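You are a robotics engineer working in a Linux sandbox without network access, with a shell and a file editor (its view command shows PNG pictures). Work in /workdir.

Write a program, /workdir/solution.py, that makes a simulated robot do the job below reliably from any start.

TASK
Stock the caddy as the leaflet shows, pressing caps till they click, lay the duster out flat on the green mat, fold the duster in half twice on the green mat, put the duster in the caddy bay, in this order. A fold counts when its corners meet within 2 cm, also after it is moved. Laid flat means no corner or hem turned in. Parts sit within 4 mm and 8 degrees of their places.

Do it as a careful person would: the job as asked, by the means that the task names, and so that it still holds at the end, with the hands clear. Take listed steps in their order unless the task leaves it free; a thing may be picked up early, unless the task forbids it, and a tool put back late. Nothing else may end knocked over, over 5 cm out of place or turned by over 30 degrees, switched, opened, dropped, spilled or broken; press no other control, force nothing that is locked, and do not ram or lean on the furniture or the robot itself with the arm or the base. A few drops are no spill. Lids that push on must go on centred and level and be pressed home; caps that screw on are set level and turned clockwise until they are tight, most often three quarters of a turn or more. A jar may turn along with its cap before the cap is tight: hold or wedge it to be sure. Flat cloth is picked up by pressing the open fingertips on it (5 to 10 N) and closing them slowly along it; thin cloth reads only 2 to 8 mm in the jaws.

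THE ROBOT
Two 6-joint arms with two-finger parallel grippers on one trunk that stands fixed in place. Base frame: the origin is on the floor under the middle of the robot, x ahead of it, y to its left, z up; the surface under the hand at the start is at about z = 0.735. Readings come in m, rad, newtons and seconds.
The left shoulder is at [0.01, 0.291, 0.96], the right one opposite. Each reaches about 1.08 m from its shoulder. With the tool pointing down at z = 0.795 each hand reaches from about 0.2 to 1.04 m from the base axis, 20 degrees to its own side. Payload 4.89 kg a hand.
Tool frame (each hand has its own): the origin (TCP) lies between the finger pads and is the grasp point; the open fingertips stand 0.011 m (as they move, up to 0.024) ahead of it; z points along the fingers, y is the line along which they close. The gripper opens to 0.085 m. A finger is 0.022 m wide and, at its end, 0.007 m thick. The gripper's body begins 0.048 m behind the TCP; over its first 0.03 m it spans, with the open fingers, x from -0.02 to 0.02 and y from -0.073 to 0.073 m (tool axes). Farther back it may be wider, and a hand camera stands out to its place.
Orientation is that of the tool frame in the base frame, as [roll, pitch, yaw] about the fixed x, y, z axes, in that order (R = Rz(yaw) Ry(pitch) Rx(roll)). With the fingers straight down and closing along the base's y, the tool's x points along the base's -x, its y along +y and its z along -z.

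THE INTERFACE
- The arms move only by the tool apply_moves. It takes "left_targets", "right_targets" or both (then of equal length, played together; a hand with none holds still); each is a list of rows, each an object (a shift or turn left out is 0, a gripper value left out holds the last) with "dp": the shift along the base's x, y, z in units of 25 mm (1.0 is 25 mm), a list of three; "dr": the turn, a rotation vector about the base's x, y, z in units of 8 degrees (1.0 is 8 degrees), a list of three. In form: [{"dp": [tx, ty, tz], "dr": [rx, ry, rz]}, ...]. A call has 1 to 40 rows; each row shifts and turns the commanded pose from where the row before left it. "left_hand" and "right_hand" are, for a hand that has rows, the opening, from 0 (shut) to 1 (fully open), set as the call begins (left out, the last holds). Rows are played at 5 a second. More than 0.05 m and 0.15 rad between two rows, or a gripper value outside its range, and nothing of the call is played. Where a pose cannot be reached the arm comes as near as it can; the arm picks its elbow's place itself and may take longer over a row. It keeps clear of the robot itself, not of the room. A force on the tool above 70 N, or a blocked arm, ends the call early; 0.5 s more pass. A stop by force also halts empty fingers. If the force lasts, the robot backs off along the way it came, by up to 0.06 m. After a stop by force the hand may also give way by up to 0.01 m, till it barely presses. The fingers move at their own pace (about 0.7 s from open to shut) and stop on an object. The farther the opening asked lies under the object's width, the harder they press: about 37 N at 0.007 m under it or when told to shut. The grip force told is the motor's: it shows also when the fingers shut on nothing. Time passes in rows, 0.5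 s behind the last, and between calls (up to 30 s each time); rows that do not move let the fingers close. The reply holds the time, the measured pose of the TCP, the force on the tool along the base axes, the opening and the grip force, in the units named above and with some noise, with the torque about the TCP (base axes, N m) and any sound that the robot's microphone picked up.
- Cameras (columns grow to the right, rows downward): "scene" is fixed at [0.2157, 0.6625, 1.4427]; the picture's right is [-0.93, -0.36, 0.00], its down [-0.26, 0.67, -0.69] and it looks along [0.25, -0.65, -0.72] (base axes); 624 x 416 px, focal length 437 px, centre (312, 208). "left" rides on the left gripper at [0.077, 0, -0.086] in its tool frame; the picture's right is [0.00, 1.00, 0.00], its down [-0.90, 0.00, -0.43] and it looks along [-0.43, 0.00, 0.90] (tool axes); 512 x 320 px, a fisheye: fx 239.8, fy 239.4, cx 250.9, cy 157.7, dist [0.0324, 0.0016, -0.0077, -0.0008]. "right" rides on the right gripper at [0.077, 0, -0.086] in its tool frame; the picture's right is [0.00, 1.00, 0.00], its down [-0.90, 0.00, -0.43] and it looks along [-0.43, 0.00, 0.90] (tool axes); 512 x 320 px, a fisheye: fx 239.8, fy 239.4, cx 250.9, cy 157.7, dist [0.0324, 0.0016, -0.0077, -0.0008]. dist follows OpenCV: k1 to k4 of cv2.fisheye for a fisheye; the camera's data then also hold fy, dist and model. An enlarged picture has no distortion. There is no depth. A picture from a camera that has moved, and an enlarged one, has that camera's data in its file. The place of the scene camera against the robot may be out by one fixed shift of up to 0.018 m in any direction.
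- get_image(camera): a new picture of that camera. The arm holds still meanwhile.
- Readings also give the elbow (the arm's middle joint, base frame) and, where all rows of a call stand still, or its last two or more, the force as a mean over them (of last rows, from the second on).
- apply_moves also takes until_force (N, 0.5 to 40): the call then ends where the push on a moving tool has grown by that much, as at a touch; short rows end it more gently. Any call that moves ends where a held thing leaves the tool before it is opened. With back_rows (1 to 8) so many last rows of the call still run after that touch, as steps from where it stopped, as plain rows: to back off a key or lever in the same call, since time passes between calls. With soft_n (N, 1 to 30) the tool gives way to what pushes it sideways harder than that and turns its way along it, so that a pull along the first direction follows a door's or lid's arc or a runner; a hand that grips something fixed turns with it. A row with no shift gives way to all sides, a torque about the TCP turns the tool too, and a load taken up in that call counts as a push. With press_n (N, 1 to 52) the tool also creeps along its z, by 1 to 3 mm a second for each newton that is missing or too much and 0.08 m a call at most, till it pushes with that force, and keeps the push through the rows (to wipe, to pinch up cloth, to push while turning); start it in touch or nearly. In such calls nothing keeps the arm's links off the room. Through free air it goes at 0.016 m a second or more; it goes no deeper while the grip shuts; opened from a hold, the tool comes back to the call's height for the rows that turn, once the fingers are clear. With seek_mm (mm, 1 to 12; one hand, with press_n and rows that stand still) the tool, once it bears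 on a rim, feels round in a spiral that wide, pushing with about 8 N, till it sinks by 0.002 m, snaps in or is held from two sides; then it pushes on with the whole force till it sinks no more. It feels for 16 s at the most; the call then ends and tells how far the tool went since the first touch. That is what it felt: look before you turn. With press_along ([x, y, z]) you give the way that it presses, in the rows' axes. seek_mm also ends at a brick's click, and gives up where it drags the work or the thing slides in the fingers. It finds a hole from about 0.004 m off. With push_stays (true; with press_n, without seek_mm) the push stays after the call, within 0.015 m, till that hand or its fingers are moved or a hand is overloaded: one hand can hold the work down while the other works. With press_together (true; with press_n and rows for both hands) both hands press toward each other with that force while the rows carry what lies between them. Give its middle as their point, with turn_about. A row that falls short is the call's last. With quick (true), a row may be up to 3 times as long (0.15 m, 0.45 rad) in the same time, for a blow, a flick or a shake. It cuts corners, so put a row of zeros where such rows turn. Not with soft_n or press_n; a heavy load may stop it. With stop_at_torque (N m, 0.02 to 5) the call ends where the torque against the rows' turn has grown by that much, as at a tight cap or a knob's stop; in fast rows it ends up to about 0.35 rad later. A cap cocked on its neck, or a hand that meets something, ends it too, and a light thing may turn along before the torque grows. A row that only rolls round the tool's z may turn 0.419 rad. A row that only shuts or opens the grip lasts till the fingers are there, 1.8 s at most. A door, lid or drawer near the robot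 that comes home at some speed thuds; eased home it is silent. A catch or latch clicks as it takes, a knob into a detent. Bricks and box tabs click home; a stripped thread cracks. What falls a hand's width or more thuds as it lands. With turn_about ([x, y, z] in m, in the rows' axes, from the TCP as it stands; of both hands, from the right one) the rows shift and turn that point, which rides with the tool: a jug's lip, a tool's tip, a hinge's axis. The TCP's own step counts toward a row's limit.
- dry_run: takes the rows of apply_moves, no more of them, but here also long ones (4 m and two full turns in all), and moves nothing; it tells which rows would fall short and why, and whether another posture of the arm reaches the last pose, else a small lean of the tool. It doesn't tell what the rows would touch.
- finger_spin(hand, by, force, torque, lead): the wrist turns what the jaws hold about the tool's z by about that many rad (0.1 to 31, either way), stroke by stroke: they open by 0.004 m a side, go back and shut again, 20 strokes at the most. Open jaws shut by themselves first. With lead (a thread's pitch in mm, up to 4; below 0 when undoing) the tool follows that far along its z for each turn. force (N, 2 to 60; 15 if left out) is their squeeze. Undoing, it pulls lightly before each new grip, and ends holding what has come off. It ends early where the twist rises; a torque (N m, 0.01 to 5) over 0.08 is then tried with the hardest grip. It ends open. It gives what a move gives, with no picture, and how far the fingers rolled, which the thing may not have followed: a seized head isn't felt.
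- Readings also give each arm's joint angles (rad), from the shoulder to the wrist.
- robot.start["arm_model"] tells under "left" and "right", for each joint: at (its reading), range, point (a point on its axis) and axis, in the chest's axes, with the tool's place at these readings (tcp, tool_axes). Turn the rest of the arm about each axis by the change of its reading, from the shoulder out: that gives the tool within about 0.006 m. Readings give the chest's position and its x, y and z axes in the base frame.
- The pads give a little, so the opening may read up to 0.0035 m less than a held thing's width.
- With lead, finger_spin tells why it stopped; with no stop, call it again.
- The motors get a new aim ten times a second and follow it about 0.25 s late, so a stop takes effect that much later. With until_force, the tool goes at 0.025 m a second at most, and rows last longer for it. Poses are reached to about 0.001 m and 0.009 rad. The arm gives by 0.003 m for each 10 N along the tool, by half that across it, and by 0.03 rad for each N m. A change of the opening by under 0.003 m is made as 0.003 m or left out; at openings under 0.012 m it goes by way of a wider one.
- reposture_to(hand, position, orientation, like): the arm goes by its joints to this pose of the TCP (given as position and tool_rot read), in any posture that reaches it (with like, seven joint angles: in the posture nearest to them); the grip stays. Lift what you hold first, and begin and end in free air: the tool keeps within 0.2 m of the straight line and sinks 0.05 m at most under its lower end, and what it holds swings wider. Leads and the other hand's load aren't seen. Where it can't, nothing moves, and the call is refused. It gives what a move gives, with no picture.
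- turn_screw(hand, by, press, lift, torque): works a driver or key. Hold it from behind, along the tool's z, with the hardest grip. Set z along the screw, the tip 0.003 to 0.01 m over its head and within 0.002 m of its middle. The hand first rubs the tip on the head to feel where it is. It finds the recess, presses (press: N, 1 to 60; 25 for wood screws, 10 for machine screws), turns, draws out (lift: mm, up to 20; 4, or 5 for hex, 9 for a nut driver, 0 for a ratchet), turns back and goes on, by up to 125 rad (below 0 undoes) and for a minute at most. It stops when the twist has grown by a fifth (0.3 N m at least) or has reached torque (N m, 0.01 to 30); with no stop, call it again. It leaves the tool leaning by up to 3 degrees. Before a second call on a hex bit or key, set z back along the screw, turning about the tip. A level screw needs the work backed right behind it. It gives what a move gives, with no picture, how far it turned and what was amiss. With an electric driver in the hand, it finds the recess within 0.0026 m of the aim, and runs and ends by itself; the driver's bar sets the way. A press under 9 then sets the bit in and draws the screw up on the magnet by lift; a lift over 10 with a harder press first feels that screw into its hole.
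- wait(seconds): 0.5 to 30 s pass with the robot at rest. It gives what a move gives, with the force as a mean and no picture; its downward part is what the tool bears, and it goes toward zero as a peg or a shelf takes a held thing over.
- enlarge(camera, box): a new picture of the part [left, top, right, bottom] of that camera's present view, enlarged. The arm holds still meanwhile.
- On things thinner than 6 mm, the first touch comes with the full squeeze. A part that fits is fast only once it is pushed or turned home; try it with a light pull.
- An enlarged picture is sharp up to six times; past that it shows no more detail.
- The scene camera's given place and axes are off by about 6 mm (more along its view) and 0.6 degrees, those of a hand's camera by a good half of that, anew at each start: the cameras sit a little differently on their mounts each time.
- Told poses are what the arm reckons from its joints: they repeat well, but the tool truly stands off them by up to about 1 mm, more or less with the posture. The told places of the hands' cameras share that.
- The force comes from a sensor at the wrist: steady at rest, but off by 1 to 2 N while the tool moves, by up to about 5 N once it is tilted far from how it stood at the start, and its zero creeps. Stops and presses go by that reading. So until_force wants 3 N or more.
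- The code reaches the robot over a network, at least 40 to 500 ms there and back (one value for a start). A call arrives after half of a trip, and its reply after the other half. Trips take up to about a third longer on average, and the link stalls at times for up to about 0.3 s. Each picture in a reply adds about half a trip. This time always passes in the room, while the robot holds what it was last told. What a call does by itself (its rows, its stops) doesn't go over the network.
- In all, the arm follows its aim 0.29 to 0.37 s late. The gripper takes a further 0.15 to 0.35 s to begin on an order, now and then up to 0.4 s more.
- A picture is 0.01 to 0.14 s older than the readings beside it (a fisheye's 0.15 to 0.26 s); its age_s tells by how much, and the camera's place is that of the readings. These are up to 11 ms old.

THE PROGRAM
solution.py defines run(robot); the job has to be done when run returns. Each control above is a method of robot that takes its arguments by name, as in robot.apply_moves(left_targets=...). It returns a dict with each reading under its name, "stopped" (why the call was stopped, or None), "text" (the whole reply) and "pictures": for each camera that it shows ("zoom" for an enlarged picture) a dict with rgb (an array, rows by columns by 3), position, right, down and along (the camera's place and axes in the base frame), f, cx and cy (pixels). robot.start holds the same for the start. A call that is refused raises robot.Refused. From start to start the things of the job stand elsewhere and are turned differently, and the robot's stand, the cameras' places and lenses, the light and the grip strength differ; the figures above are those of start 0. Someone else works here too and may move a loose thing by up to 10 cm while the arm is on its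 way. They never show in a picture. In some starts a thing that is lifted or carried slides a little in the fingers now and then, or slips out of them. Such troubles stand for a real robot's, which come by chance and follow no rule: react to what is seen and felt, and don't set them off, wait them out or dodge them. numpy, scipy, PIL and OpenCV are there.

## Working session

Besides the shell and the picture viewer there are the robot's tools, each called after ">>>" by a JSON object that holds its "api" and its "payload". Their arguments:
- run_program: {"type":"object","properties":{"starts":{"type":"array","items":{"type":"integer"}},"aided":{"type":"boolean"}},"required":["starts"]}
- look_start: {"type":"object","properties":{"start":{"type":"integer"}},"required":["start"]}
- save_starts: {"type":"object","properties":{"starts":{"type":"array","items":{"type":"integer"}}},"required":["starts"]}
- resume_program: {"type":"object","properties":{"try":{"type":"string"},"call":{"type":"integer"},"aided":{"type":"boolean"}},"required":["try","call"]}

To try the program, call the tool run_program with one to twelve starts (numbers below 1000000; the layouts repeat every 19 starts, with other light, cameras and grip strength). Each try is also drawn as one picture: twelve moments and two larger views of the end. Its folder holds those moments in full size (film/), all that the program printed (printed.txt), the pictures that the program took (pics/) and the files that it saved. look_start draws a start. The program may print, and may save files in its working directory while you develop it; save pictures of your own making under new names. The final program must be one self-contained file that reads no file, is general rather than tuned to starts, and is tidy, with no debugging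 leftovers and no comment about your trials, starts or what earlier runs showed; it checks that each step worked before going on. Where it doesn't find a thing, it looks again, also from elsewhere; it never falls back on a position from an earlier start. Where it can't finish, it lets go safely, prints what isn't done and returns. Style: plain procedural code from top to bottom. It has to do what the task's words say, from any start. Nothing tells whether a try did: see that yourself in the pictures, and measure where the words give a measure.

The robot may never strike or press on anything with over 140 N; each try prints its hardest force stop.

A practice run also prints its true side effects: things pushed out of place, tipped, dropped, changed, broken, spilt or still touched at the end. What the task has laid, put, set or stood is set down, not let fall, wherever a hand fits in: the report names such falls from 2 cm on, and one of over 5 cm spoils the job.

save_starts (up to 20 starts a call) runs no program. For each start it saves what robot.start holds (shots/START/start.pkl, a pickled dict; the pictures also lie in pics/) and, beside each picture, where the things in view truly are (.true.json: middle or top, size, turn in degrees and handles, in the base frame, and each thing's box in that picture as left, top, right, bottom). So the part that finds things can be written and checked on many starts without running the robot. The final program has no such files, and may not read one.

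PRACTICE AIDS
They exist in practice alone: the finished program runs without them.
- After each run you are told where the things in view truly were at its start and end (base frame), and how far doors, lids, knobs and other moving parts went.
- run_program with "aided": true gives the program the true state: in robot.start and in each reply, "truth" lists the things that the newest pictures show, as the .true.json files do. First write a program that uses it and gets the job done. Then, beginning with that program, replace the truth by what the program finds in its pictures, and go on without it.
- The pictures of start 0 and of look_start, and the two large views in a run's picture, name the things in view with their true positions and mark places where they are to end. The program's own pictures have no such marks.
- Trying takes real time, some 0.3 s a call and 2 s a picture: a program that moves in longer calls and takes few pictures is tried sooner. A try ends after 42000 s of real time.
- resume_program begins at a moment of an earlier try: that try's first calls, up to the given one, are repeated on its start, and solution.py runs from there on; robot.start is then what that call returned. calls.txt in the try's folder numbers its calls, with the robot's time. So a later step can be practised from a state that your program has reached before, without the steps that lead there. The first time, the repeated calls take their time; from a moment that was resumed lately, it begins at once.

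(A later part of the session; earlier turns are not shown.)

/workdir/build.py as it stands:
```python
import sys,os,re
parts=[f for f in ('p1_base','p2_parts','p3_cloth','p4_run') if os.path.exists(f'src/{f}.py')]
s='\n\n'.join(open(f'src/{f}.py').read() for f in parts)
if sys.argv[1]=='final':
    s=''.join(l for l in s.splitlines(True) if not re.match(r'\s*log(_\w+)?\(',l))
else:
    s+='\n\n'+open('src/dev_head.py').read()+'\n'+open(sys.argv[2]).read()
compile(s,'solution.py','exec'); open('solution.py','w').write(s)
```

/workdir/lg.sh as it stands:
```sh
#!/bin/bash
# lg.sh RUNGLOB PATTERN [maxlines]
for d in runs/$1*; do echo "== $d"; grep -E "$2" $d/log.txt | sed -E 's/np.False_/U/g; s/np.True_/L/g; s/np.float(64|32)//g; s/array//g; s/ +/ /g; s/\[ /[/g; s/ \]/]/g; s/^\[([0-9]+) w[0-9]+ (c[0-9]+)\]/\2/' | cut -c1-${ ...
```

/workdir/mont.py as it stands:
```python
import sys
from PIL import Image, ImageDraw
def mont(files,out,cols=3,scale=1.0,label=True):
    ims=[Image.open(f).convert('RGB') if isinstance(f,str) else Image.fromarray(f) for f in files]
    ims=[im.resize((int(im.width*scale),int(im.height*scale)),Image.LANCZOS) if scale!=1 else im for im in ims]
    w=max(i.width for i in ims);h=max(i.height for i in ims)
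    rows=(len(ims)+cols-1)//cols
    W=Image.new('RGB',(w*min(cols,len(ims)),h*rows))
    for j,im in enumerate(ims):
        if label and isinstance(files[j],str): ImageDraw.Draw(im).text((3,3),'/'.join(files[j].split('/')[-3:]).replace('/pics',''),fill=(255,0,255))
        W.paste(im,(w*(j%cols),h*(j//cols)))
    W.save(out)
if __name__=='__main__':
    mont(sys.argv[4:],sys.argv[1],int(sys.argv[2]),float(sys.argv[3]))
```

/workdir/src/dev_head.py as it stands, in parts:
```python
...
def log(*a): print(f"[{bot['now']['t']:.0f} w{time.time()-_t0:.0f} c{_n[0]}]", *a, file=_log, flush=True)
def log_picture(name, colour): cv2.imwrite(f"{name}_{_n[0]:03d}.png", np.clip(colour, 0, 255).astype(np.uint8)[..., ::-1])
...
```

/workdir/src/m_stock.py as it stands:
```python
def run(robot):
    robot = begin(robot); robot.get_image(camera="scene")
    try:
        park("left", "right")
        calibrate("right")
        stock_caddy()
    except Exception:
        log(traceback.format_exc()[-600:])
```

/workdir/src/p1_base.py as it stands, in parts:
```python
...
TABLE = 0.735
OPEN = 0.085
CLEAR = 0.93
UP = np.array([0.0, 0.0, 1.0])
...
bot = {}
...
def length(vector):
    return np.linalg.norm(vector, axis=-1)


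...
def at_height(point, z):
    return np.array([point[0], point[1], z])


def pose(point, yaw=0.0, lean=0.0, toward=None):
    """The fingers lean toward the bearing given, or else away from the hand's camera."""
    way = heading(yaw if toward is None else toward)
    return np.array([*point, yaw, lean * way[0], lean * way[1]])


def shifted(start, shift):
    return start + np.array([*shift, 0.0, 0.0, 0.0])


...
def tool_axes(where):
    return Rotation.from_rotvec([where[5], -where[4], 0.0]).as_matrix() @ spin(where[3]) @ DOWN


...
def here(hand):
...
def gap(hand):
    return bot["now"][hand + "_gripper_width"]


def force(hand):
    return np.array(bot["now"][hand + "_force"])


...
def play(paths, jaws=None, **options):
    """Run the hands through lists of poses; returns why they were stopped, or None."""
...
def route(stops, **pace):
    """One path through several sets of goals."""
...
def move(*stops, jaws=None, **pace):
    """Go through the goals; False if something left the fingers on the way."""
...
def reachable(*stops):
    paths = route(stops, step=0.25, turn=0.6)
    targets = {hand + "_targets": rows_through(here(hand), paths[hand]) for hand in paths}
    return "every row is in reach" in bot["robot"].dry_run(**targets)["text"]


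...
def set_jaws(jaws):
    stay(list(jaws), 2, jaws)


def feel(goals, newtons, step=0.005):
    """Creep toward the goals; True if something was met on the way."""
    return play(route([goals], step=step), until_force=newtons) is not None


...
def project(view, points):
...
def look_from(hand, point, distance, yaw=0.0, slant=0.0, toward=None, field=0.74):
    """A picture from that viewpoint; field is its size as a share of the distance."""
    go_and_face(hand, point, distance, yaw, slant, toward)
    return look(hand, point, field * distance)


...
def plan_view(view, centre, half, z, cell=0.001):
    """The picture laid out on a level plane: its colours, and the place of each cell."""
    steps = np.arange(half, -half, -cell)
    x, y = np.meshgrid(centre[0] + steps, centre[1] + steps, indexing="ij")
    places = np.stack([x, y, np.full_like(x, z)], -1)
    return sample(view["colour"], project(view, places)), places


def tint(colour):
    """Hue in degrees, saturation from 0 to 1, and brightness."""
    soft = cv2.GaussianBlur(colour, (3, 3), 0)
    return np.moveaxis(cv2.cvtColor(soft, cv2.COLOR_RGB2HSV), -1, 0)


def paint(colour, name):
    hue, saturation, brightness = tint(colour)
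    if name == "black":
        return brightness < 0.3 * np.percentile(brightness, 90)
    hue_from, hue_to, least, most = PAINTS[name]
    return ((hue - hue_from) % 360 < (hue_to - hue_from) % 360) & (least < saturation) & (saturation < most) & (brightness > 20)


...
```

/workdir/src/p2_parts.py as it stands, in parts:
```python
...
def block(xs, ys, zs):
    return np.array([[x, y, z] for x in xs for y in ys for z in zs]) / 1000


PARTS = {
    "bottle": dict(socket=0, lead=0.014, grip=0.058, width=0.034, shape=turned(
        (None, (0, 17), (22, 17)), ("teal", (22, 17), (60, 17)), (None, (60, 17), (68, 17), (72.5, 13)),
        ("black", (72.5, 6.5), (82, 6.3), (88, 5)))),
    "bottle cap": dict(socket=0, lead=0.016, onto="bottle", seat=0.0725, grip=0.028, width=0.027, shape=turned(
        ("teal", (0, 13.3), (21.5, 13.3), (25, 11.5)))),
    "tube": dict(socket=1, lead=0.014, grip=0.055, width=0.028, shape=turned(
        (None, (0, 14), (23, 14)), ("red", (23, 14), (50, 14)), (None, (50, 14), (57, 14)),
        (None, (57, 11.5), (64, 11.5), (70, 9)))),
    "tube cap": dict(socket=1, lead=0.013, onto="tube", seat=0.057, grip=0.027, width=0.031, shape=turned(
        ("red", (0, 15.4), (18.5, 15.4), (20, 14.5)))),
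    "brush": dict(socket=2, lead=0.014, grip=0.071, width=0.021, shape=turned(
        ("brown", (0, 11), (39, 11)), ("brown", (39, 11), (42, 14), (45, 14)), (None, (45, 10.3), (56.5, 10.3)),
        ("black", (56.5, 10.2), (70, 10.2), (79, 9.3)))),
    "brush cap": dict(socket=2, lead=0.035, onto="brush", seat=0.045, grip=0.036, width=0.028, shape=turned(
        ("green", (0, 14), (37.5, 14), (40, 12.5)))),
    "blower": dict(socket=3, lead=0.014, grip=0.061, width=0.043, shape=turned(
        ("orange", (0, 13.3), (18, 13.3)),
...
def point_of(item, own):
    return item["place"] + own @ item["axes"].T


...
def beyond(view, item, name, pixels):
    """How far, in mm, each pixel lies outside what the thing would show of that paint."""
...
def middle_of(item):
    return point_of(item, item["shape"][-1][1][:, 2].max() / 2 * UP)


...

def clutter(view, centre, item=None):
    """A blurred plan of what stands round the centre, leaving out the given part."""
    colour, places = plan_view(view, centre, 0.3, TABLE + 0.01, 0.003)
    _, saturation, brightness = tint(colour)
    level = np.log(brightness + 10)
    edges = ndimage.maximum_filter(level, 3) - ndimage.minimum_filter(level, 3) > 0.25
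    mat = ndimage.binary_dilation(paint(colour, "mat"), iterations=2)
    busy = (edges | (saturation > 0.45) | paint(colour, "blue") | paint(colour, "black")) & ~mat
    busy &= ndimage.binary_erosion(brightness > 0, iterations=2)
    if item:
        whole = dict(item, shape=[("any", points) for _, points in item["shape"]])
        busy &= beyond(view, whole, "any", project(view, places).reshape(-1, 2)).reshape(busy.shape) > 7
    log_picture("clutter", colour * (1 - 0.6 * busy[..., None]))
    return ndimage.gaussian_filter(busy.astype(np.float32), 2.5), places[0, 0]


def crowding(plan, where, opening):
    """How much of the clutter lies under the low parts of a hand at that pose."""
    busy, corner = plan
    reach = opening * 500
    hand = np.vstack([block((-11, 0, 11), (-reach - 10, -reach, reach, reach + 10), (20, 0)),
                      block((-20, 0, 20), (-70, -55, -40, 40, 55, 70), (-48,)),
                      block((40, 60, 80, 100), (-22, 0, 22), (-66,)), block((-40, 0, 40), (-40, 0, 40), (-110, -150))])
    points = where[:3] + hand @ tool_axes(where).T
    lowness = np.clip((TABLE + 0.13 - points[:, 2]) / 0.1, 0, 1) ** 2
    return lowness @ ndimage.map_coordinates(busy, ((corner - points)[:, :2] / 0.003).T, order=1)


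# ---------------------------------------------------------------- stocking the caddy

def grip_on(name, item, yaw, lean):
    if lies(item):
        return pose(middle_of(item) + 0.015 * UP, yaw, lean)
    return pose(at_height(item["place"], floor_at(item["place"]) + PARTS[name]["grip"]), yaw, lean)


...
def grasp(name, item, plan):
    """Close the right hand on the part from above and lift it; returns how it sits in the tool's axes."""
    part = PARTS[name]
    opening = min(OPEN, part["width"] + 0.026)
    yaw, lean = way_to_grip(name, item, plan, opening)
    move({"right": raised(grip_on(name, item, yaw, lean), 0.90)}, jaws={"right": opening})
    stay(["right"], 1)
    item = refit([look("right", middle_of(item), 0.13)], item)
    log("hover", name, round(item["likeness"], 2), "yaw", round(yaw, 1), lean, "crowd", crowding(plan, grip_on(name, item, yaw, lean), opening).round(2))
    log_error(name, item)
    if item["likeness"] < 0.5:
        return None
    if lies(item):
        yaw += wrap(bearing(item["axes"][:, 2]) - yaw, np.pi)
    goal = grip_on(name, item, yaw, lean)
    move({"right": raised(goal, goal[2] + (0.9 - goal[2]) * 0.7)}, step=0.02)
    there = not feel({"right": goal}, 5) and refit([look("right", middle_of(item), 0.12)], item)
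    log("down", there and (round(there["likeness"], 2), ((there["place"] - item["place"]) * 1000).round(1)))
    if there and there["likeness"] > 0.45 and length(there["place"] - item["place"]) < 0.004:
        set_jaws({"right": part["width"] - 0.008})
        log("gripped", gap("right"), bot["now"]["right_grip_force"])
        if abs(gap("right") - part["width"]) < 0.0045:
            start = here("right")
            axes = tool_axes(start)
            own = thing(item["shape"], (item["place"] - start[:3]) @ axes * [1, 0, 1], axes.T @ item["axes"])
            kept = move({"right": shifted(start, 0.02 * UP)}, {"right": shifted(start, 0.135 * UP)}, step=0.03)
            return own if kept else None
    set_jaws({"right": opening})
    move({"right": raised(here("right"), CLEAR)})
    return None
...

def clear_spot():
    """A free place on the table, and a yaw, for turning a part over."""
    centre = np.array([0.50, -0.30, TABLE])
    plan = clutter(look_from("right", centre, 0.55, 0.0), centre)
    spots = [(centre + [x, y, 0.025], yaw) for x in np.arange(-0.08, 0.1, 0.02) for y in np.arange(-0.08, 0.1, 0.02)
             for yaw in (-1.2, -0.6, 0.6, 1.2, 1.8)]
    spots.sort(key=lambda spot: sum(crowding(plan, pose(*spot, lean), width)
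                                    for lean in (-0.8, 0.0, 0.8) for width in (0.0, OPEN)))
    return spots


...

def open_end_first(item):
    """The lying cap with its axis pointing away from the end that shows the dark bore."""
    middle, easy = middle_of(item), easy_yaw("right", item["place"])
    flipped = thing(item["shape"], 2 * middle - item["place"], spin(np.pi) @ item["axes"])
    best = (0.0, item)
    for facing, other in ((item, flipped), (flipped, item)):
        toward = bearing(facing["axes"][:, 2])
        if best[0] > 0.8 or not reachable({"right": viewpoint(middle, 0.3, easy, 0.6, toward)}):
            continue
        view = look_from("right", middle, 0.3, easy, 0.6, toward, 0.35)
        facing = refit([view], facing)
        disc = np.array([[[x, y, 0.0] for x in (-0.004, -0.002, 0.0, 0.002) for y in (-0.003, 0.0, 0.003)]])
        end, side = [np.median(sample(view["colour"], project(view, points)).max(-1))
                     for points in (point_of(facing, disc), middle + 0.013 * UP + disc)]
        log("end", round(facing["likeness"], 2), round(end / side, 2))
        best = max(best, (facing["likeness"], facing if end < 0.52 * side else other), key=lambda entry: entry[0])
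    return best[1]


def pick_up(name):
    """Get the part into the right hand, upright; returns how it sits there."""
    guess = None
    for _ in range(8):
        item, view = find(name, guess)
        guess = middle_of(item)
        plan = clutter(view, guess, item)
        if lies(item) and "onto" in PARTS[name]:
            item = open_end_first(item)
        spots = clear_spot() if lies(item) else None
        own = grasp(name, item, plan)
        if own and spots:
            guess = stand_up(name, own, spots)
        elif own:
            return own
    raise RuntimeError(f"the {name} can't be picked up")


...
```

>>> {"api": "run_program", "payload": {"starts": [0,3,7,10], "aided": true}}

```text
start 0: the program ran to its end; ended at 554 s after 446 calls; force stops 0; side effects: none; picture: runs/017_start0/film.png
truly, at the start (base frame, m): cleaning caddy middle [0.417, -0.156, 0.748], turned -88.0 degrees; cleaner bottle middle [0.706, -0.31, 0.779], turned -120.0 degrees; swab tube middle [0.391, -0.35, 0.77], turned -94.0 degrees; dusting brush middle [0.513, -0.306, 0.775], turned -5.0 degrees; air blower middle [0.398, -0.481, 0.787], turned 50.0 degrees; bottle cap middle [0.591, -0.359, 0.747], turned 0.0 degrees; tube cap middle [0.521, -0.357, 0.745], turned -156.0 degrees; brush cap middle [0.323, -0.324, 0.749], turned 140.0 degrees; duster middle [0.694, -0.178, 0.755], its own corners [[0.612, -0.231, 0.739], [0.607, -0.146, 0.741], [0.744, -0.201, 0.755], [0.746, -0.27, 0.736]], 21% lying open; green mat top [0.458, 0.171, 0.737], turned -86.0 degrees; caddy bay top [0.393, -0.156, 0.741], turned -88.0 degrees; radio housing middle [0.563, -0.574, 0.795], turned -86.0 degrees; short antenna middle [0.628, -0.499, 0.784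], turned 94.0 degrees; channel knob middle [0.46, -0.531, 0.745], turned 94.0 degrees; antenna holder middle [0.628, -0.499, 0.747], turned -86.0 degrees; volume knob middle [0.435, -0.612, 0.743], turned 94.0 degrees
truly, at the end (base frame, m): cleaning caddy middle [0.418, -0.156, 0.748], turned -88.0 degrees; cleaner bottle middle [0.516, -0.079, 0.785], turned -77.0 degrees; swab tube middle [0.518, -0.127, 0.776], turned 9.0 degrees; dusting brush middle [0.57, -0.275, 0.749], turned 73.0 degrees; air blower middle [0.398, -0.481, 0.787], turned 50.0 degrees; bottle cap middle [0.516, -0.079, 0.826], turned 105.0 degrees; tube cap middle [0.518, -0.127, 0.807], turned -134.0 degrees; brush cap middle [0.323, -0.324, 0.749], turned 140.0 degrees; duster middle [0.694, -0.178, 0.755], its own corners [[0.612, -0.231, 0.739], [0.607, -0.146, 0.741], [0.744, -0.201, 0.755], [0.746, -0.27, 0.736]], 21% lying open; green mat top [0.458, 0.171, 0.737], turned -86.0 degrees; caddy bay top [0.393, -0.157, 0.741], turned -88.0 degrees; short antenna middle [0.628, -0.499, 0.784], turned 94.0 degrees; antenna holder middle [0.628, -0.499, 0.747], turned -86.0 degrees; radio housing middle [0.563, -0.574, 0.795], turned -86.0 degrees; channel knob middle [0.46, -0.531, 0.745], turned 94.0 degrees; red tape gun middle [0.407, 0.482, 0.764], turned 14.0 degrees
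truly, parts that move: spares carton right top flap turns from 90 (shut) to 0 (open) degrees: -0 at the start, -0 to -0 on the way, -0 at the end; spares carton right wall turns from 90 (shut) to 0 (open) degrees: 2 at the start, 2 to 2 on the way, 2 at the end; spares carton back top flap turns from 90 (shut) to 0 (open) degrees: 0 at the start, 0 to 0 on the way, 0 at the end; spares carton back wall turns from 90 (shut) to 0 (open) degrees: 178 at the start, 178 to 178 on the way, 178 at the end

start 3: the program ran to its end; ended at 500 s after 437 calls; force stops 0; side effects: none; picture: runs/017_start3/film.png
truly, at the start (base frame, m): cleaning caddy middle [0.483, -0.076, 0.749], turned -8.0 degrees; cleaner bottle middle [0.679, -0.266, 0.779], turned 90.0 degrees; swab tube middle [0.621, -0.363, 0.77], turned -79.0 degrees; dusting brush middle [0.394, -0.436, 0.775], turned -48.0 degrees; air blower middle [0.46, -0.406, 0.787], turned -134.0 degrees; bottle cap middle [0.475, -0.286, 0.747], turned 101.0 degrees; tube cap middle [0.686, -0.358, 0.745], turned 106.0 degrees; brush cap middle [0.829, -0.255, 0.749], turned -89.0 degrees; duster middle [0.73, -0.116, 0.755], its own corners [[0.672, -0.162, 0.736], [0.645, -0.092, 0.756], [0.816, -0.084, 0.736], [0.798, -0.168, 0.743]], 23% lying open; green mat top [0.505, 0.19, 0.737], turned -84.0 degrees; caddy bay top [0.48, -0.1, 0.742], turned -8.0 degrees; channel knob middle [0.536, -0.51, 0.745], turned 96.0 degrees; radio housing middle [0.641, -0.549, 0.795], turned -84.0 degrees; short antenna middle [0.703, -0.472, 0.784], turned 96.0 degrees; volume knob middle [0.515, -0.593, 0.743], turned 96.0 degrees; antenna holder middle [0.703, -0.472, 0.747], turned -84.0 degrees
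truly, at the end (base frame, m): cleaning caddy middle [0.483, -0.076, 0.749], turned -8.0 degrees; cleaner bottle middle [0.424, 0.033, 0.787], turned 80.0 degrees; swab tube middle [0.472, 0.027, 0.778], turned -84.0 degrees; dusting brush middle [0.515, 0.021, 0.783], turned -29.0 degrees; air blower middle [0.458, -0.41, 0.787], turned -134.0 degrees; bottle cap middle [0.425, 0.032, 0.828], turned 58.0 degrees; tube cap middle [0.472, 0.027, 0.81], turned 104.0 degrees; brush cap middle [0.515, 0.021, 0.809], turned -124.0 degrees; duster middle [0.73, -0.116, 0.755], its own corners [[0.672, -0.162, 0.736], [0.645, -0.092, 0.756], [0.816, -0.084, 0.736], [0.798, -0.168, 0.743]], 23% lying open; green mat top [0.505, 0.19, 0.737], turned -84.0 degrees; caddy bay top [0.48, -0.1, 0.742], turned -8.0 degrees; channel knob middle [0.536, -0.51, 0.745], turned 96.0 degrees; radio housing middle [0.641, -0.549, 0.795], turned -84.0 degrees; volume knob middle [0.515, -0.593, 0.743], turned 96.0 degrees; short antenna middle [0.703, -0.472, 0.784], turned 96.0 degrees; antenna holder middle [0.703, -0.472, 0.747], turned -84.0 degrees
truly, parts that move: spares carton right wall turns from 90 (shut) to 0 (open) degrees: 2 at the start, 2 to 2 on the way, 2 at the end; spares carton right top flap turns from 90 (shut) to 0 (open) degrees: -0 at the start, -0 to -0 on the way, -0 at the end; spares carton back wall turns from 90 (shut) to 0 (open) degrees: 178 at the start, 178 to 178 on the way, 178 at the end; spares carton back top flap turns from 90 (shut) to 0 (open) degrees: 0 at the start, 0 to 0 on the way, 0 at the end

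start 7: the program ran to its end; ended at 400 s after 277 calls; force stops 1, the hardest at 70 N; side effects: kit blower is still touched; picture: runs/017_start7/film.png
truly, at the start (base frame, m): cleaning caddy middle [0.384, -0.002, 0.749], turned -139.0 degrees; cleaner bottle middle [0.674, -0.213, 0.779], turned -175.0 degrees; swab tube middle [0.334, -0.25, 0.77], turned 103.0 degrees; dusting brush middle [0.44, -0.383, 0.775], turned 88.0 degrees; air blower middle [0.49, -0.305, 0.787], turned -16.0 degrees; bottle cap middle [0.261, -0.252, 0.747], turned 122.0 degrees; tube cap middle [0.351, -0.376, 0.745], turned 124.0 degrees; brush cap middle [0.694, -0.37, 0.749], turned 123.0 degrees; duster middle [0.668, -0.136, 0.751], its own corners [[0.597, -0.162, 0.736], [0.562, -0.099, 0.748], [0.751, -0.135, 0.736], [0.731, -0.206, 0.736]], 27% lying open; green mat top [0.455, 0.22, 0.737], turned -91.0 degrees; caddy bay top [0.368, 0.016, 0.742], turned -139.0 degrees; short antenna middle [0.564, -0.463, 0.784], turned 89.0 degrees; antenna holder middle [0.564, -0.463, 0.747], turned -91.0 degrees; radio housing middle [0.493, -0.531, 0.795], turned -91.0 degrees; leaflet middle [0.787, 0.184, 0.868], turned -90.0 degrees; channel knob middle [0.394, -0.479, 0.745], turned 89.0 degrees
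truly, at the end (base frame, m): cleaning caddy middle [0.384, -0.002, 0.749], turned -139.0 degrees; cleaner bottle middle [0.506, -0.029, 0.785], turned -50.0 degrees; swab tube middle [0.47, -0.061, 0.776], turned 140.0 degrees; dusting brush middle [0.437, -0.09, 0.781], turned 143.0 degrees; air blower middle [0.5, -0.31, 0.785], turned -16.0 degrees; bottle cap middle [0.506, -0.029, 0.826], turned 142.0 degrees; tube cap middle [0.471, -0.061, 0.807], turned 180.0 degrees; brush cap middle [0.443, -0.258, 0.749], turned 56.0 degrees; duster middle [0.668, -0.136, 0.751], its own corners [[0.597, -0.162, 0.736], [0.562, -0.099, 0.748], [0.751, -0.135, 0.736], [0.731, -0.206, 0.736]], 27% lying open; green mat top [0.455, 0.22, 0.737], turned -91.0 degrees; caddy bay top [0.368, 0.016, 0.742], turned -139.0 degrees; channel knob middle [0.394, -0.479, 0.745], turned 89.0 degrees; short antenna middle [0.564, -0.463, 0.784], turned 89.0 degrees; antenna holder middle [0.564, -0.463, 0.747], turned -91.0 degrees; radio housing middle [0.493, -0.531, 0.795], turned -91.0 degrees; volume knob middle [0.362, -0.558, 0.743], turned 89.0 degrees
truly, parts that move: spares carton right wall turns from 90 (shut) to 0 (open) degrees: 2 at the start, 2 to 2 on the way, 2 at the end; spares carton right top flap turns from 90 (shut) to 0 (open) degrees: -0 at the start, -0 to -0 on the way, -0 at the end; spares carton back wall turns from 90 (shut) to 0 (open) degrees: 178 at the start, 178 to 178 on the way, 178 at the end; spares carton back top flap turns from 90 (shut) to 0 (open) degrees: 0 at the start, 0 to 0 on the way, 0 at the end

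start 10: the program ran to its end; ended at 602 s after 434 calls; force stops 0; side effects: none; picture: runs/017_start10/film.png
truly, at the start (base frame, m): cleaning caddy middle [0.559, -0.126, 0.749], turned -173.0 degrees; cleaner bottle middle [0.831, -0.364, 0.779], turned -97.0 degrees; swab tube middle [0.428, -0.458, 0.77], turned 99.0 degrees; dusting brush middle [0.749, -0.344, 0.775], turned 35.0 degrees; air blower middle [0.669, -0.457, 0.787], turned 7.0 degrees; bottle cap middle [0.688, -0.343, 0.747], turned 108.0 degrees; tube cap middle [0.62, -0.521, 0.745], turned -6.0 degrees; brush cap middle [0.437, -0.565, 0.749], turned 157.0 degrees; duster middle [0.78, -0.197, 0.755], its own corners [[0.716, -0.236, 0.736], [0.698, -0.163, 0.756], [0.869, -0.175, 0.736], [0.841, -0.257, 0.743]], 23% lying open; green mat top [0.593, 0.134, 0.737], turned -91.0 degrees; caddy bay top [0.556, -0.102, 0.742], turned -173.0 degrees; channel knob middle [0.541, -0.566, 0.745], turned 89.0 degrees; radio housing middle [0.64, -0.617, 0.795], turned -91.0 degrees; short antenna middle [0.711, -0.548, 0.784], turned 89.0 degrees; volume knob middle [0.51, -0.646, 0.743], turned 89.0 degrees; antenna holder middle [0.711, -0.548, 0.747], turned -91.0 degrees
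truly, at the end (base frame, m): cleaning caddy middle [0.559, -0.126, 0.749], turned -173.0 degrees; cleaner bottle middle [0.645, -0.218, 0.785], turned -84.0 degrees; swab tube middle [0.597, -0.224, 0.776], turned 132.0 degrees; dusting brush middle [0.554, -0.229, 0.781], turned 46.0 degrees; air blower middle [0.669, -0.455, 0.787], turned 5.0 degrees; bottle cap middle [0.645, -0.218, 0.826], turned 122.0 degrees; tube cap middle [0.597, -0.224, 0.807], turned 81.0 degrees; brush cap middle [0.554, -0.229, 0.807], turned -139.0 degrees; duster middle [0.78, -0.197, 0.755], its own corners [[0.716, -0.236, 0.736], [0.698, -0.163, 0.756], [0.869, -0.175, 0.736], [0.841, -0.257, 0.743]], 23% lying open; green mat top [0.593, 0.134, 0.737], turned -91.0 degrees; caddy bay top [0.556, -0.102, 0.742], turned -173.0 degrees; short antenna middle [0.711, -0.548, 0.784], turned 89.0 degrees; radio housing middle [0.64, -0.617, 0.795], turned -91.0 degrees; antenna holder middle [0.711, -0.548, 0.747], turned -91.0 degrees; channel knob middle [0.541, -0.566, 0.745], turned 89.0 degrees; volume knob middle [0.51, -0.646, 0.743], turned 89.0 degrees
truly, parts that move: spares carton right bottom flap turns from 90 (shut) to 0 (open) degrees: -0 at the start, -0 to -0 on the way, -0 at the end; spares carton back bottom flap turns from 90 (shut) to 0 (open) degrees: 0 at the start, 0 to 0 on the way, 0 at the end; spares carton right wall turns from 90 (shut) to 0 (open) degrees: 2 at the start, 2 to 2 on the way, 2 at the end; spares carton back wall turns from 90 (shut) to 0 (open) degrees: 178 at the start, 178 to 178 on the way, 178 at the end
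```

```bash
cd /workdir && for s in 0 3 7 10; do n=$(grep -n "T placed tube cap" runs/017_start$s/log.txt | cut -d: -f1); echo "== $s"; tail -n +$n runs/017_start$s/log.txt | grep -vE "DRY|T err|T caddy|track|TXT heard: (a )?snap" | sed -E 's/np.False_/U/g; s/np.True_/L/g; s/np.float(64|32)//g; s/array//g; s/ +/ /g; s/\[ /[/g; s/ \]/]/g; s/^\[([0-9]+) w[0-9]+ (c[0-9]+)\]/\2/' | cut -c1-150 | head -48; done
```

```text
== 0
c240 T placed tube cap [1. -1.1 65.8] 0
c248 inspect brush [('brush', U, (0.85)), ('brush', L, (0.27))]
c252 hover brush 0.87 yaw -1.0 -0.0 crowd 0.01
c255 down ((0.87), ([0.5, -0.5, 0.]))
c256 gripped 0.0207 37.1
c258 STOP stopped in row 14 (right hand): the held thing left the tool; the commanded pose is now the measured one
c258 TXT heard: thud
c266 inspect brush []
c278 inspect brush [('brush', U, (0.19)), ('brush', L, (0.93))]
c286 hover brush 0.93 yaw -0.3 -0.0 crowd 1.08
c289 down ((0.94), ([1.9, -0.3, 0.]))
c290 gripped 0.0276 36.6
c300 inspect brush [('brush', U, (0.19)), ('brush', L, (0.93))]
c308 hover brush 0.93 yaw -0.3 -0.0 crowd 1.2
c311 down ((0.94), ([1.7, 0. , 0.]))
c312 gripped 0.0276 36.9
c322 inspect brush [('brush', U, (0.18)), ('brush', L, (0.93))]
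c330 hover brush 0.93 yaw -0.3 -0.0 crowd 1.1
c333 down ((0.94), ([2.3, 0.2, 0.]))
c334 gripped 0.0276 36.4
c344 inspect brush [('brush', U, (0.19)), ('brush', L, (0.93))]
c352 hover brush 0.92 yaw -0.3 -0.0 crowd 1.1
c355 down ((0.94), ([1.5, -0.1, 0.]))
c356 gripped 0.0276 36.6
c366 inspect brush [('brush', U, (0.19)), ('brush', L, (0.93))]
c374 hover brush 0.94 yaw -0.3 -0.0 crowd 1.12
c377 down ((0.95), ([1.9, -0.2, 0.]))
c378 gripped 0.0276 37.0
c388 inspect brush [('brush', U, (0.19)), ('brush', L, (0.93))]
c396 hover brush 0.93 yaw -0.3 -0.0 crowd 1.13
c399 down ((0.94), ([2.4, -0.4, 0.]))
c400 gripped 0.0276 36.4
c410 inspect brush [('brush', U, (0.19)), ('brush', L, (0.93))]
c418 hover brush 0.94 yaw -0.3 -0.0 crowd 1.13
c421 down ((0.94), ([2.2, -0.5, 0.]))
c422 gripped 0.0276 36.4
c432 inspect brush [('brush', U, (0.19)), ('brush', L, (0.93))]
c440 hover brush 0.93 yaw -0.2 -0.0 crowd 1.07
c443 down ((0.95), ([2.1, -0. , 0.]))
c444 gripped 0.0276 36.9
c446 Traceback (most recent call last):
 File "solution.py", line 1286, in run
 stock_caddy()
 ~~~~~~~~~~~^^
 File "solution.py", line 887, in stock_caddy
 own = pick_up(name)
 File "solution.py", line 801, in pick_up
 raise RuntimeError(f"the {name} can't be picked up")
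== 3
c186 T placed tube cap [-0.2 -1.3 68.] 1
c194 inspect brush [('brush', U, (0.65)), ('brush', L, (0.22))]
c198 hover brush 0.86 yaw -0.4 -0.0 crowd 0.01
c201 down ((0.85), ([-0.3, 0.4, 0.]))
c202 gripped 0.0209 25.5
c207 hold 0.7 0.61 [0. -0. -4.7] 0.0 0.0209
c207 hold 0.7 0.62 [0.7 -0. -4.8] 1.3 0.0209
c207 T held [1.3 0.9 -0.9] 1
c209 touch [0.5 -0.6 14.6] [0.4 0.4 -0.1]
c210 ease [0.1 -0.6 3.1] [-0.1 0.5 0.5]
c211 ease [-0.1 -0.4 1.] [0. -0.4 8.9]
c218 in place? brush 0.66 [0.2 0.2 0.]
c219 T placed brush [-0.6 -0.2 41.] 1
c225 TXT right hand out of reach, approached as far as the arm can: row 5 (row 5: the arm is stretched; short by 0.004 m and 0.017 rad)
c227 inspect brush cap [('brush cap', U, (0.59)), ('brush cap', L, (0.88))]
c232 end 0.94 0.26
c240 hover brush cap 0.92 yaw 1.6 0.0 crowd 0.05
c243 down ((0.93), ([-0.3, 0.9, 0.]))
c244 gripped 0.0273 25.1
c248 laid [0.58 -0.36 0.7501] [-0.2 0.7 0.6] 1
c250 leant [1. 3.4 1.3]
c251 regrip 0.0273
c253 stood 0.766 [0.2 0.2 -0.2]
c263 inspect brush cap [('brush cap', U, (0.92)), ('brush cap', L, (0.66))]
c267 hover brush cap 0.84 yaw -0.1 0.0 crowd 0.0
c270 down ((0.92), ([-0. , 0.3, 0.]))
c271 gripped 0.0275 25.2
c276 hold 0.91 0.92 [-0. 0. -0.4] 0.0 0.0275
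c276 hold 0.91 0.94 [-0.7 0. 0.] -2.6 0.0275
c276 T held [-0.2 0.1 -0.1] 0
c278 touch [0.2 -0.2 3.4] [0. 0.1 2.2]
c279 ease [0.4 -0. 3.] [-0.9 -0.4 9.8]
c280 ease [0. -0.1 3.] [0.9 0.4 9.9]
c287 in place? brush cap 0.96 [1.2 1.9 0.]
c290 press 15 [0.1 0.1 2.6] [-0.6 0.5 14.2]
c291 press 25 [0.6 0.2 1.2] [-2.6 0.8 25.]
c292 CLICKS 1
c293 T placed brush cap [-0.6 -0.5 67.] 1
c301 inspect blower [('blower', U, (0.89)), ('blower', L, (0.55))]
c305 hover blower 0.88 yaw -0.3 0.0 crowd 0.0
c308 down ((0.95), ([-0.1, 0.7, 0.]))
c309 gripped 0.038 8.0
c319 inspect blower [('blower', U, (0.85)), ('blower', L, (0.52))]
c323 hover blower 0.91 yaw -0.3 0.0 crowd 0.0
c326 down ((0.94), ([0.1, -0. , 0.]))
c327 gripped 0.038 7.5
c337 inspect blower [('blower', U, (0.92)), ('blower', L, (0.56))]
c341 hover blower 0.9 yaw -0.3 0.0 crowd 0.0
== 7
c212 T placed tube cap [0.4 1.2 66.7] 1
c220 inspect brush [('brush', U, (0.83)), ('brush', L, (0.25))]
c224 hover brush 0.86 yaw -0.2 -0.0 crowd 0.0
c227 down ((0.85), ([-0.7, 0. , 0.]))
c228 gripped 0.0207 25.1
c233 hold 0.67 0.68 [0. 0. 1.4] 0.0 0.0207
c233 hold 0.67 0.68 [-0.5 0. 1.5] -1.0 0.0207
c233 T held [-1.4 -0.4 -1.1] 1
c235 touch [-0. 0.1 14.1] [-0.6 0. -0.2]
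c236 ease [-0. 0.1 2.8] [-0.3 0.3 0.4]
c237 ease [0.1 -0.3 0.5] [0. -0.9 7.6]
c244 in place? brush 0.73 [-0.2 -0.6 0.]
c245 T placed brush [0.4 0.2 40.6] 1
c253 inspect brush cap [('brush cap', U, (0.7)), ('brush cap', L, (0.92))]
c258 end 0.95 0.22
c266 hover brush cap 0.94 yaw -1.0 0.0 crowd 0.55
c269 down ((0.93), ([0.3, 0.3, 0.]))
c270 gripped 0.0275 24.8
c275 laid [0.44 -0.26 0.7496] [-0.3 -0.2 -0.6] 1
c277 STOP stopped in row 8 (right hand): the force on the tool passed its limit at 70 N (the readings are from after the stop); the commanded pose is 
c277 ick_up(name)
 File "solution.py", line 798, in pick_up
 guess = stand_up(name, own, spots)
 File "solution.py", line 751, in stand_up
 move(*({"right": leaning(spot, yaw, lean)} for lean in -np.pi / 4 * np.arange(1, 5) / 4), turn=0.1)
 ~~~~^^^^^^^^^^^^^^^^^^^^^^^^^^^^^^^^^^^^^^^^^^^^^^^^^^^^^^^^^^^^^^^^^^^^^^^^^^^^^^^^^^^^^^^^^^^^^^^
 File "solution.py", line 159, in move
 if play(route(stops, **pace), jaws):
 ~~~~^^^^^^^^^^^^^^^^^^^^^^^^^^^^
 File "solution.py", line 129, in play
 raise RuntimeError("an arm ran into something")
RuntimeError: an arm ran into something

== 10
c164 T placed tube cap [0.9 0.1 66.8] 1
c172 inspect brush [('brush', U, (0.82)), ('brush', L, (0.26))]
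c176 hover brush 0.86 yaw -0.1 0.0 crowd 0.0
c179 down ((0.86), ([-0.3, 0.1, 0.]))
c180 gripped 0.0206 45.1
c185 hold 0.68 0.68 [0. -0. 0.] 0.0 0.0206
c185 hold 0.68 0.69 [-0.5 -0. 0.9] -1.0 0.0206
c185 T held [-0.7 0.5 -0.7] 0
c187 touch [-0.1 0. 0.6] [0.8 -0.1 0.]
c194 in place? brush 0.73 [-0.7 -1.7 0.]
c195 T placed brush [0.7 -0. 40.5] 1
c223 inspect brush cap [('brush cap', U, (0.76)), ('brush cap', L, (0.92))]
c228 end 0.95 0.28
c236 hover brush cap 0.94 yaw -0.4 0.0 crowd 0.45
c239 down ((0.94), ([-0.4, -0.1, 0.]))
c240 gripped 0.0273 43.1
c244 laid [0.54 -0.38 0.75] [0.1 -0.4 0.6] 1
c246 leant [-0.2 0.3 -1.2]
c247 regrip 0.0269
c249 stood 0.767 [-0.2 -1.1 2.5]
c259 inspect brush cap [('brush cap', U, (0.95)), ('brush cap', L, (0.67))]
c263 hover brush cap 0.91 yaw -0.2 0.0 crowd 0.0
c266 down ((0.92), ([0. , 0.5, 0.]))
c267 gripped 0.0276 44.1
c272 hold 0.89 0.88 [-0. 0. 0.5] 0.0 0.0276
c272 hold 0.89 0.9 [-0.6 0. 1.3] -2.4 0.0276
c272 T held [0.1 -0.2 0.4] 0
c274 touch [-0.1 -0.5 9.8] [0.4 -0.8 0.]
c275 ease [0.8 -0.1 2.5] [-0.2 -0.4 13.7]
c276 ease [0.8 -0.1 2.6] [0. -0.3 10.1]
c283 in place? brush cap 0.96 [0. 0.8 0.]
c286 press 15 [0.5 -0. 2.3] [-1. 0.5 14.4]
c287 press 25 [1.1 0.6 1.8] [-2.1 0.1 23.9]
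c288 press 35 [1. 0.4 1.1] [-5.2 0.4 34.6]
c289 CLICKS 1
c290 T placed brush cap [0.6 0.9 66.5] 1
c298 inspect blower [('blower', U, (0.93)), ('blower', L, (0.57))]
c302 hover blower 0.91 yaw -0.3 0.0 crowd 0.0
c305 down ((0.96), ([0. , 0.8, 0.]))
c306 gripped 0.0381 9.6
c316 inspect blower [('blower', U, (0.92)), ('blower', L, (0.56))]
c320 hover blower 0.92 yaw -0.3 0.0 crowd 0.0
c323 down ((0.95), ([0.1, 0.2, 0.]))
c324 gripped 0.0374 11.2
c334 inspect blower [('blower', U, (0.93)), ('blower', L, (0.57))]
c338 hover blower 0.91 yaw -0.3 0.0 crowd 0.0
c341 down ((0.94), ([0. , 0.9, 0.]))
c342 gripped 0.0381 10.3
```

```bash
cd /workdir && ls runs/017_start7/clutter* runs/017_start10/clutter* runs/017_start3/clutter* | tr '\n' ' '; python3 mont.py v/a.png 3 2 $(ls runs/017_start7/clutter* | tail -1) $(ls runs/017_start10/clutter_23*) $(ls runs/017_start3/clutter_23*)
```

```text
runs/017_start10/clutter_038.png runs/017_start10/clutter_069.png runs/017_start10/clutter_106.png runs/017_start10/clutter_137.png runs/017_start10/clutter_172.png runs/017_start10/clutter_223.png runs/017_start10/clutter_232.png runs/017_start10/clutter_259.png runs/017_start10/clutter_298.png runs/017_start10/clutter_316.png runs/017_start10/clutter_334.png runs/017_start10/clutter_352.png runs/017_start10/clutter_370.png runs/017_start10/clutter_388.png runs/017_start10/clutter_406.png runs/017_start10/clutter_424.png runs/017_start3/clutter_038.png runs/017_start3/clutter_070.png runs/017_start3/clutter_114.png runs/017_start3/clutter_145.png runs/017_start3/clutter_194.png runs/017_start3/clutter_227.png runs/017_start3/clutter_236.png runs/017_start3/clutter_263.png runs/017_start3/clutter_301.png runs/017_start3/clutter_319.png runs/017_start3/clutter_337.png runs/017_start3/clutter_355.png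 runs/017_start3/clutter_373.png runs/017_start3/clutter_391.png runs/017_start3/clutter_409.png runs/017_start3/clutter_427.png runs/017_start7/clutter_038.png runs/017_start7/clutter_088.png runs/017_start7/clutter_132.png runs/017_start7/clutter_185.png runs/017_start7/clutter_220.png runs/017_start7/clutter_253.png runs/017_start7/clutter_262.png 
```

View /workdir/v/a.png

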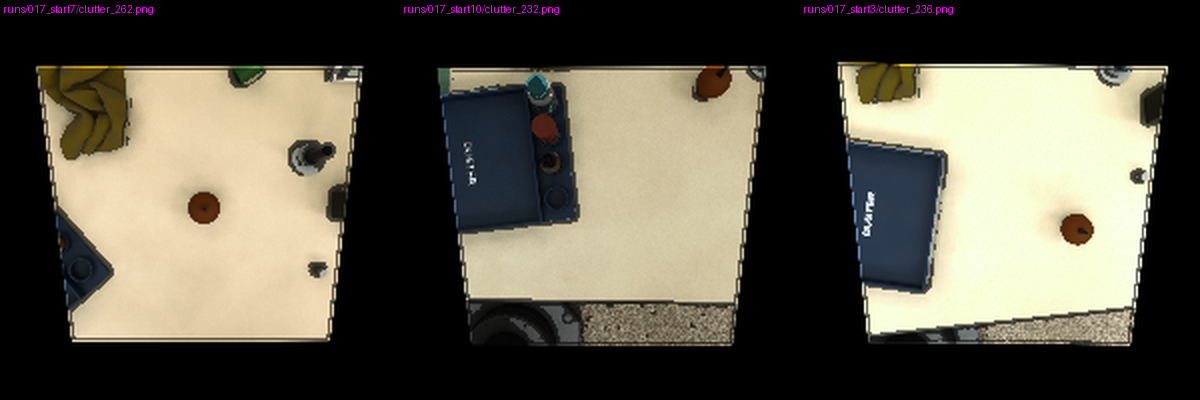

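```bash
cd /workdir && python3 - <<'E'
p='src/p2_parts.py'; s=open(p).read()
def rep(a,b,n=1):
    global s
    assert s.count(a)>=1,a
    s=s.replace(a,b) if n==0 else s.replace(a,b,n)
rep('''PARTS = {
    "bottle": dict(socket=0, lead=0.014, grip=0.058, width=0.034,''','''# lead: how far it slides into its place. grip and waist: where to hold it standing and lying.
PARTS = {
    "bottle": dict(socket=0, lead=0.014, grip=0.058, waist=0.040, width=0.034,''')
rep('grip=0.028, width=0.027','grip=0.028, waist=0.0125, width=0.027')
rep('grip=0.055, width=0.028','grip=0.055, waist=0.033, width=0.028')
rep('grip=0.027, width=0.031','grip=0.027, waist=0.010, width=0.031')
rep('grip=0.071, width=0.021','grip=0.071, waist=0.024, width=0.021')
rep('grip=0.036, width=0.028','grip=0.036, waist=0.020, width=0.028')
rep('grip=0.061, width=0.043','grip=0.061, waist=0.046, width=0.042')
a=s.index('def clutter('); b=s.index('# ---------------------------------------------------------------- stocking')
s=s[:a]+'''def clutter(view, centre, item=None):
    """A blurred plan of what stands round the centre, leaving out the given part."""
    colour, places = plan_view(view, centre, 0.42, TABLE + 0.01, 0.003)
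    _, saturation, brightness = tint(colour)
    level = np.log(brightness + 10)
    edges = ndimage.maximum_filter(level, 3) - ndimage.minimum_filter(level, 3) > 0.25
    mat = ndimage.binary_dilation(paint(colour, "mat"), iterations=2)
    seen = ndimage.binary_erosion(brightness > 0, iterations=3)
    busy = (edges | (saturation > 0.45) | paint(colour, "blue") | paint(colour, "black")) & ~mat & seen
    if item:
        whole = dict(item, shape=[("any", points) for _, points in item["shape"]])
        busy &= beyond(view, whole, "any", project(view, places).reshape(-1, 2)).reshape(busy.shape) > 7
    log_picture("clutter", colour * (1 - 0.6 * busy[..., None]))
    return ndimage.gaussian_filter(busy + 0.2 * ~seen, 2.5), places[0, 0]


# The gripper's knuckles, body and camera, in the tool's axes.
HAND = np.vstack([block((-20, 0, 20), range(-70, 71, 14), (-48, -70)), block(range(40, 101, 15), (-22, 0, 22), (-66, -95)),
                  block(range(-40, 41, 20), range(-40, 41, 20), range(-95, -230, -25))])


def crowding(plan, where, opening):
    """How much of the clutter lies under the low parts of a hand at that pose."""
    busy, corner = plan
    reach = opening * 500
    fingers = block((-11, 0, 11), (-reach - 10, -reach, reach, reach + 10), (20, 0, -20))
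    points = where[:3] + np.vstack([fingers, HAND]) @ tool_axes(where).T
    lowness = np.clip((TABLE + 0.13 - points[:, 2]) / 0.1, 0, 1) ** 2 + 0.1 * (points[:, 2] < TABLE + 0.125)
    return lowness @ ndimage.map_coordinates(busy, ((corner - points)[:, :2] / 0.003).T, order=1, cval=0.2)


'''+s[b:]
rep('''        return pose(middle_of(item) + 0.015 * UP, yaw, lean)''','''        return pose(point_of(item, PARTS[name]["waist"] * UP) + 0.015 * UP, yaw, lean)''')
rep('''        if abs(gap("right") - part["width"]) < 0.0045:''','''        if bot["now"]["right_grip_force"] > 4 and gap("right") < part["width"] + 0.004:''')
a=s.index('def clear_spot('); b=s.index('def open_end_first(')
s=s[:a]+'''def clear_spots():
    """Free places, each with a yaw, for turning a part over; the freest first."""
    spots = []
    for centre in np.array([[0.50, -0.25, TABLE], [0.48, 0.12, TABLE]]):
        plan = clutter(look_from("right", centre, 0.58, 0.0, field=1.2), centre)
        for x in np.arange(-0.12, 0.16, 0.03):
            for y in np.arange(-0.15, 0.16, 0.03):
                for yaw in np.arange(-1.5, 2.0, 0.5):
                    spot = centre + [x, y, 0.025]
                    crowd = sum(crowding(plan, pose(spot, yaw, lean), width)
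                                for lean, width in ((-0.8, 0.0), (0.0, OPEN), (0.8, 0.04)))
                    spots.append((crowd + 0.1 * length(spot - centre), spot, yaw))
        spots.sort(key=lambda entry: entry[0])
        log("spots", [(round(c, 2), p.round(2), y) for c, p, y in spots[:2]])
        if spots[0][0] < 0.05:
            break
    return [(spot, yaw) for _, spot, yaw in spots[:40]]


def stand_up(name, own, spots):
    """Set the held part down in a free place, grip it aslant and give it a quarter turn."""
    part = PARTS[name]
    sense = -1 if own["axes"][0, 2] > 0.7 else 1

    def leaning(spot, yaw, lean):
        where = pose([0.0, 0.0, 0.0], yaw, sense * lean * np.pi / 4)
        where[:3] = spot - 0.015 * tool_axes(where)[:, 2]
        return {"right": where}

    for spot, yaw in spots:
        if reachable(leaning(spot + 0.15 * UP, yaw, 0), leaning(spot, yaw, -1), leaning(spot + 0.05 * UP, yaw, 1)):
            break
    else:
        raise RuntimeError(f"there is no room to turn the {name} over")
    if not move({"right": pose(at_height(spot, 0.90), yaw)}, {"right": pose(spot + 0.045 * UP, yaw)}):
        return spot
    feel({"right": pose(at_height(spot, TABLE + 0.02), yaw)}, 4)
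    spot = at_height(spot, here("right")[2] - point_of(own, part["waist"] * UP)[2] + 0.001)
    log("laid", spot.round(4), force("right"), sense)
    set_jaws({"right": part["width"] + 0.008})
    if not play(route([leaning(spot, yaw, -k / 4) for k in range(1, 5)], turn=0.1), until_force=10):
        set_jaws({"right": part["width"] - 0.008})
        log("regrip", gap("right"))
        aloft = at_height(spot, TABLE + part["waist"] + 0.025)
        if move(*(leaning(aloft, yaw, k / 2) for k in range(-2, 3)), turn=0.1):
            feel(leaning(at_height(spot, TABLE + 0.008), yaw, 1), 4)
        log("stood", here("right")[2].round(4), force("right"))
    set_jaws({"right": part["width"] + 0.02})
    move({"right": shifted(here("right"), 0.06 * UP - 0.04 * tool_axes(here("right"))[:, 2])},
         {"right": pose(at_height(spot, CLEAR), yaw)}, step=0.03)
    return spot


'''+s[b:]
rep('spots = clear_spot() if','spots = clear_spots() if')
rep('''"crowd", crowding(plan, grip_on(name, item, yaw, lean), opening).round(2))''','''"crowd", round(crowding(plan, grip_on(name, item, yaw, lean), opening), 2))''')
open(p,'w').write(s)
E
python3 build.py dev src/m_stock.py; W=200 ./lg.sh 017 'hold |T held|STOP' 9
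```

```text
== runs/017_start0
c144 hold 0.65 0.85 [2.1 -0. 6.2] 7.6 0.0264
c144 T held [1. 0.2 11.2] 0
c193 hold 0.71 0.82 [-0. -0. -2.5] 0.0 0.0276
c193 hold 0.71 0.81 [-0.4 -0. -2.3] -1.2 0.0276
c193 T held [0. 0.5 -0.4] 0
c226 hold 0.74 0.9 [-0. 0. -5.6] 0.0 0.0303
c226 hold 0.74 0.91 [3.3 0. -10.4] 10.8 0.0303
c226 T held [1. 0.3 -4.2] 0
c258 STOP stopped in row 14 (right hand): the held thing left the tool; the commanded pose is now the measured one
== runs/017_start10
c150 hold 0.89 0.89 [-0. -0. 1.3] 0.0 0.0304
c150 hold 0.89 0.91 [1.8 0. -1.2] 5.7 0.0304
c150 T held [0. 0.1 -0.3] 0
c185 hold 0.68 0.68 [0. -0. 0.] 0.0 0.0206
c185 hold 0.68 0.69 [-0.5 -0. 0.9] -1.0 0.0206
c185 T held [-0.7 0.5 -0.7] 0
c272 hold 0.89 0.88 [-0. 0. 0.5] 0.0 0.0276
c272 hold 0.89 0.9 [-0.6 0. 1.3] -2.4 0.0276
c272 T held [0.1 -0.2 0.4] 0
== runs/017_start3
c169 hold 0.93 0.93 [0. -0. -0.2] 0.0 0.0307
c169 hold 0.93 0.93 [0.5 -0. -0.9] 1.7 0.0307
c169 T held [0.8 0. -0.3] 0
c207 hold 0.7 0.61 [0. -0. -4.7] 0.0 0.0209
c207 hold 0.7 0.62 [0.7 -0. -4.8] 1.3 0.0209
c207 T held [1.3 0.9 -0.9] 1
c276 hold 0.91 0.92 [-0. 0. -0.4] 0.0 0.0275
c276 hold 0.91 0.94 [-0.7 0. 0.] -2.6 0.0275
c276 T held [-0.2 0.1 -0.1] 0
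== runs/017_start7
c145 hold 0.87 0.91 [-0.4 -0. 1.5] -1.3 0.0281
c145 T held [-0.8 0. 0.2] 1
c198 hold 0.92 0.92 [-0. -0. -0.2] 0.0 0.0304
c198 hold 0.92 0.92 [0.5 -0. -0.9] 1.7 0.0304
c198 T held [-0.1 -0.2 -1.1] 1
c233 hold 0.67 0.68 [0. 0. 1.4] 0.0 0.0207
c233 hold 0.67 0.68 [-0.5 0. 1.5] -1.0 0.0207
c233 T held [-1.4 -0.4 -1.1] 1
c277 STOP stopped in row 8 (right hand): the force on the tool passed its limit at 70 N (the readings are from after the stop); the commanded pose is now the measured one
```

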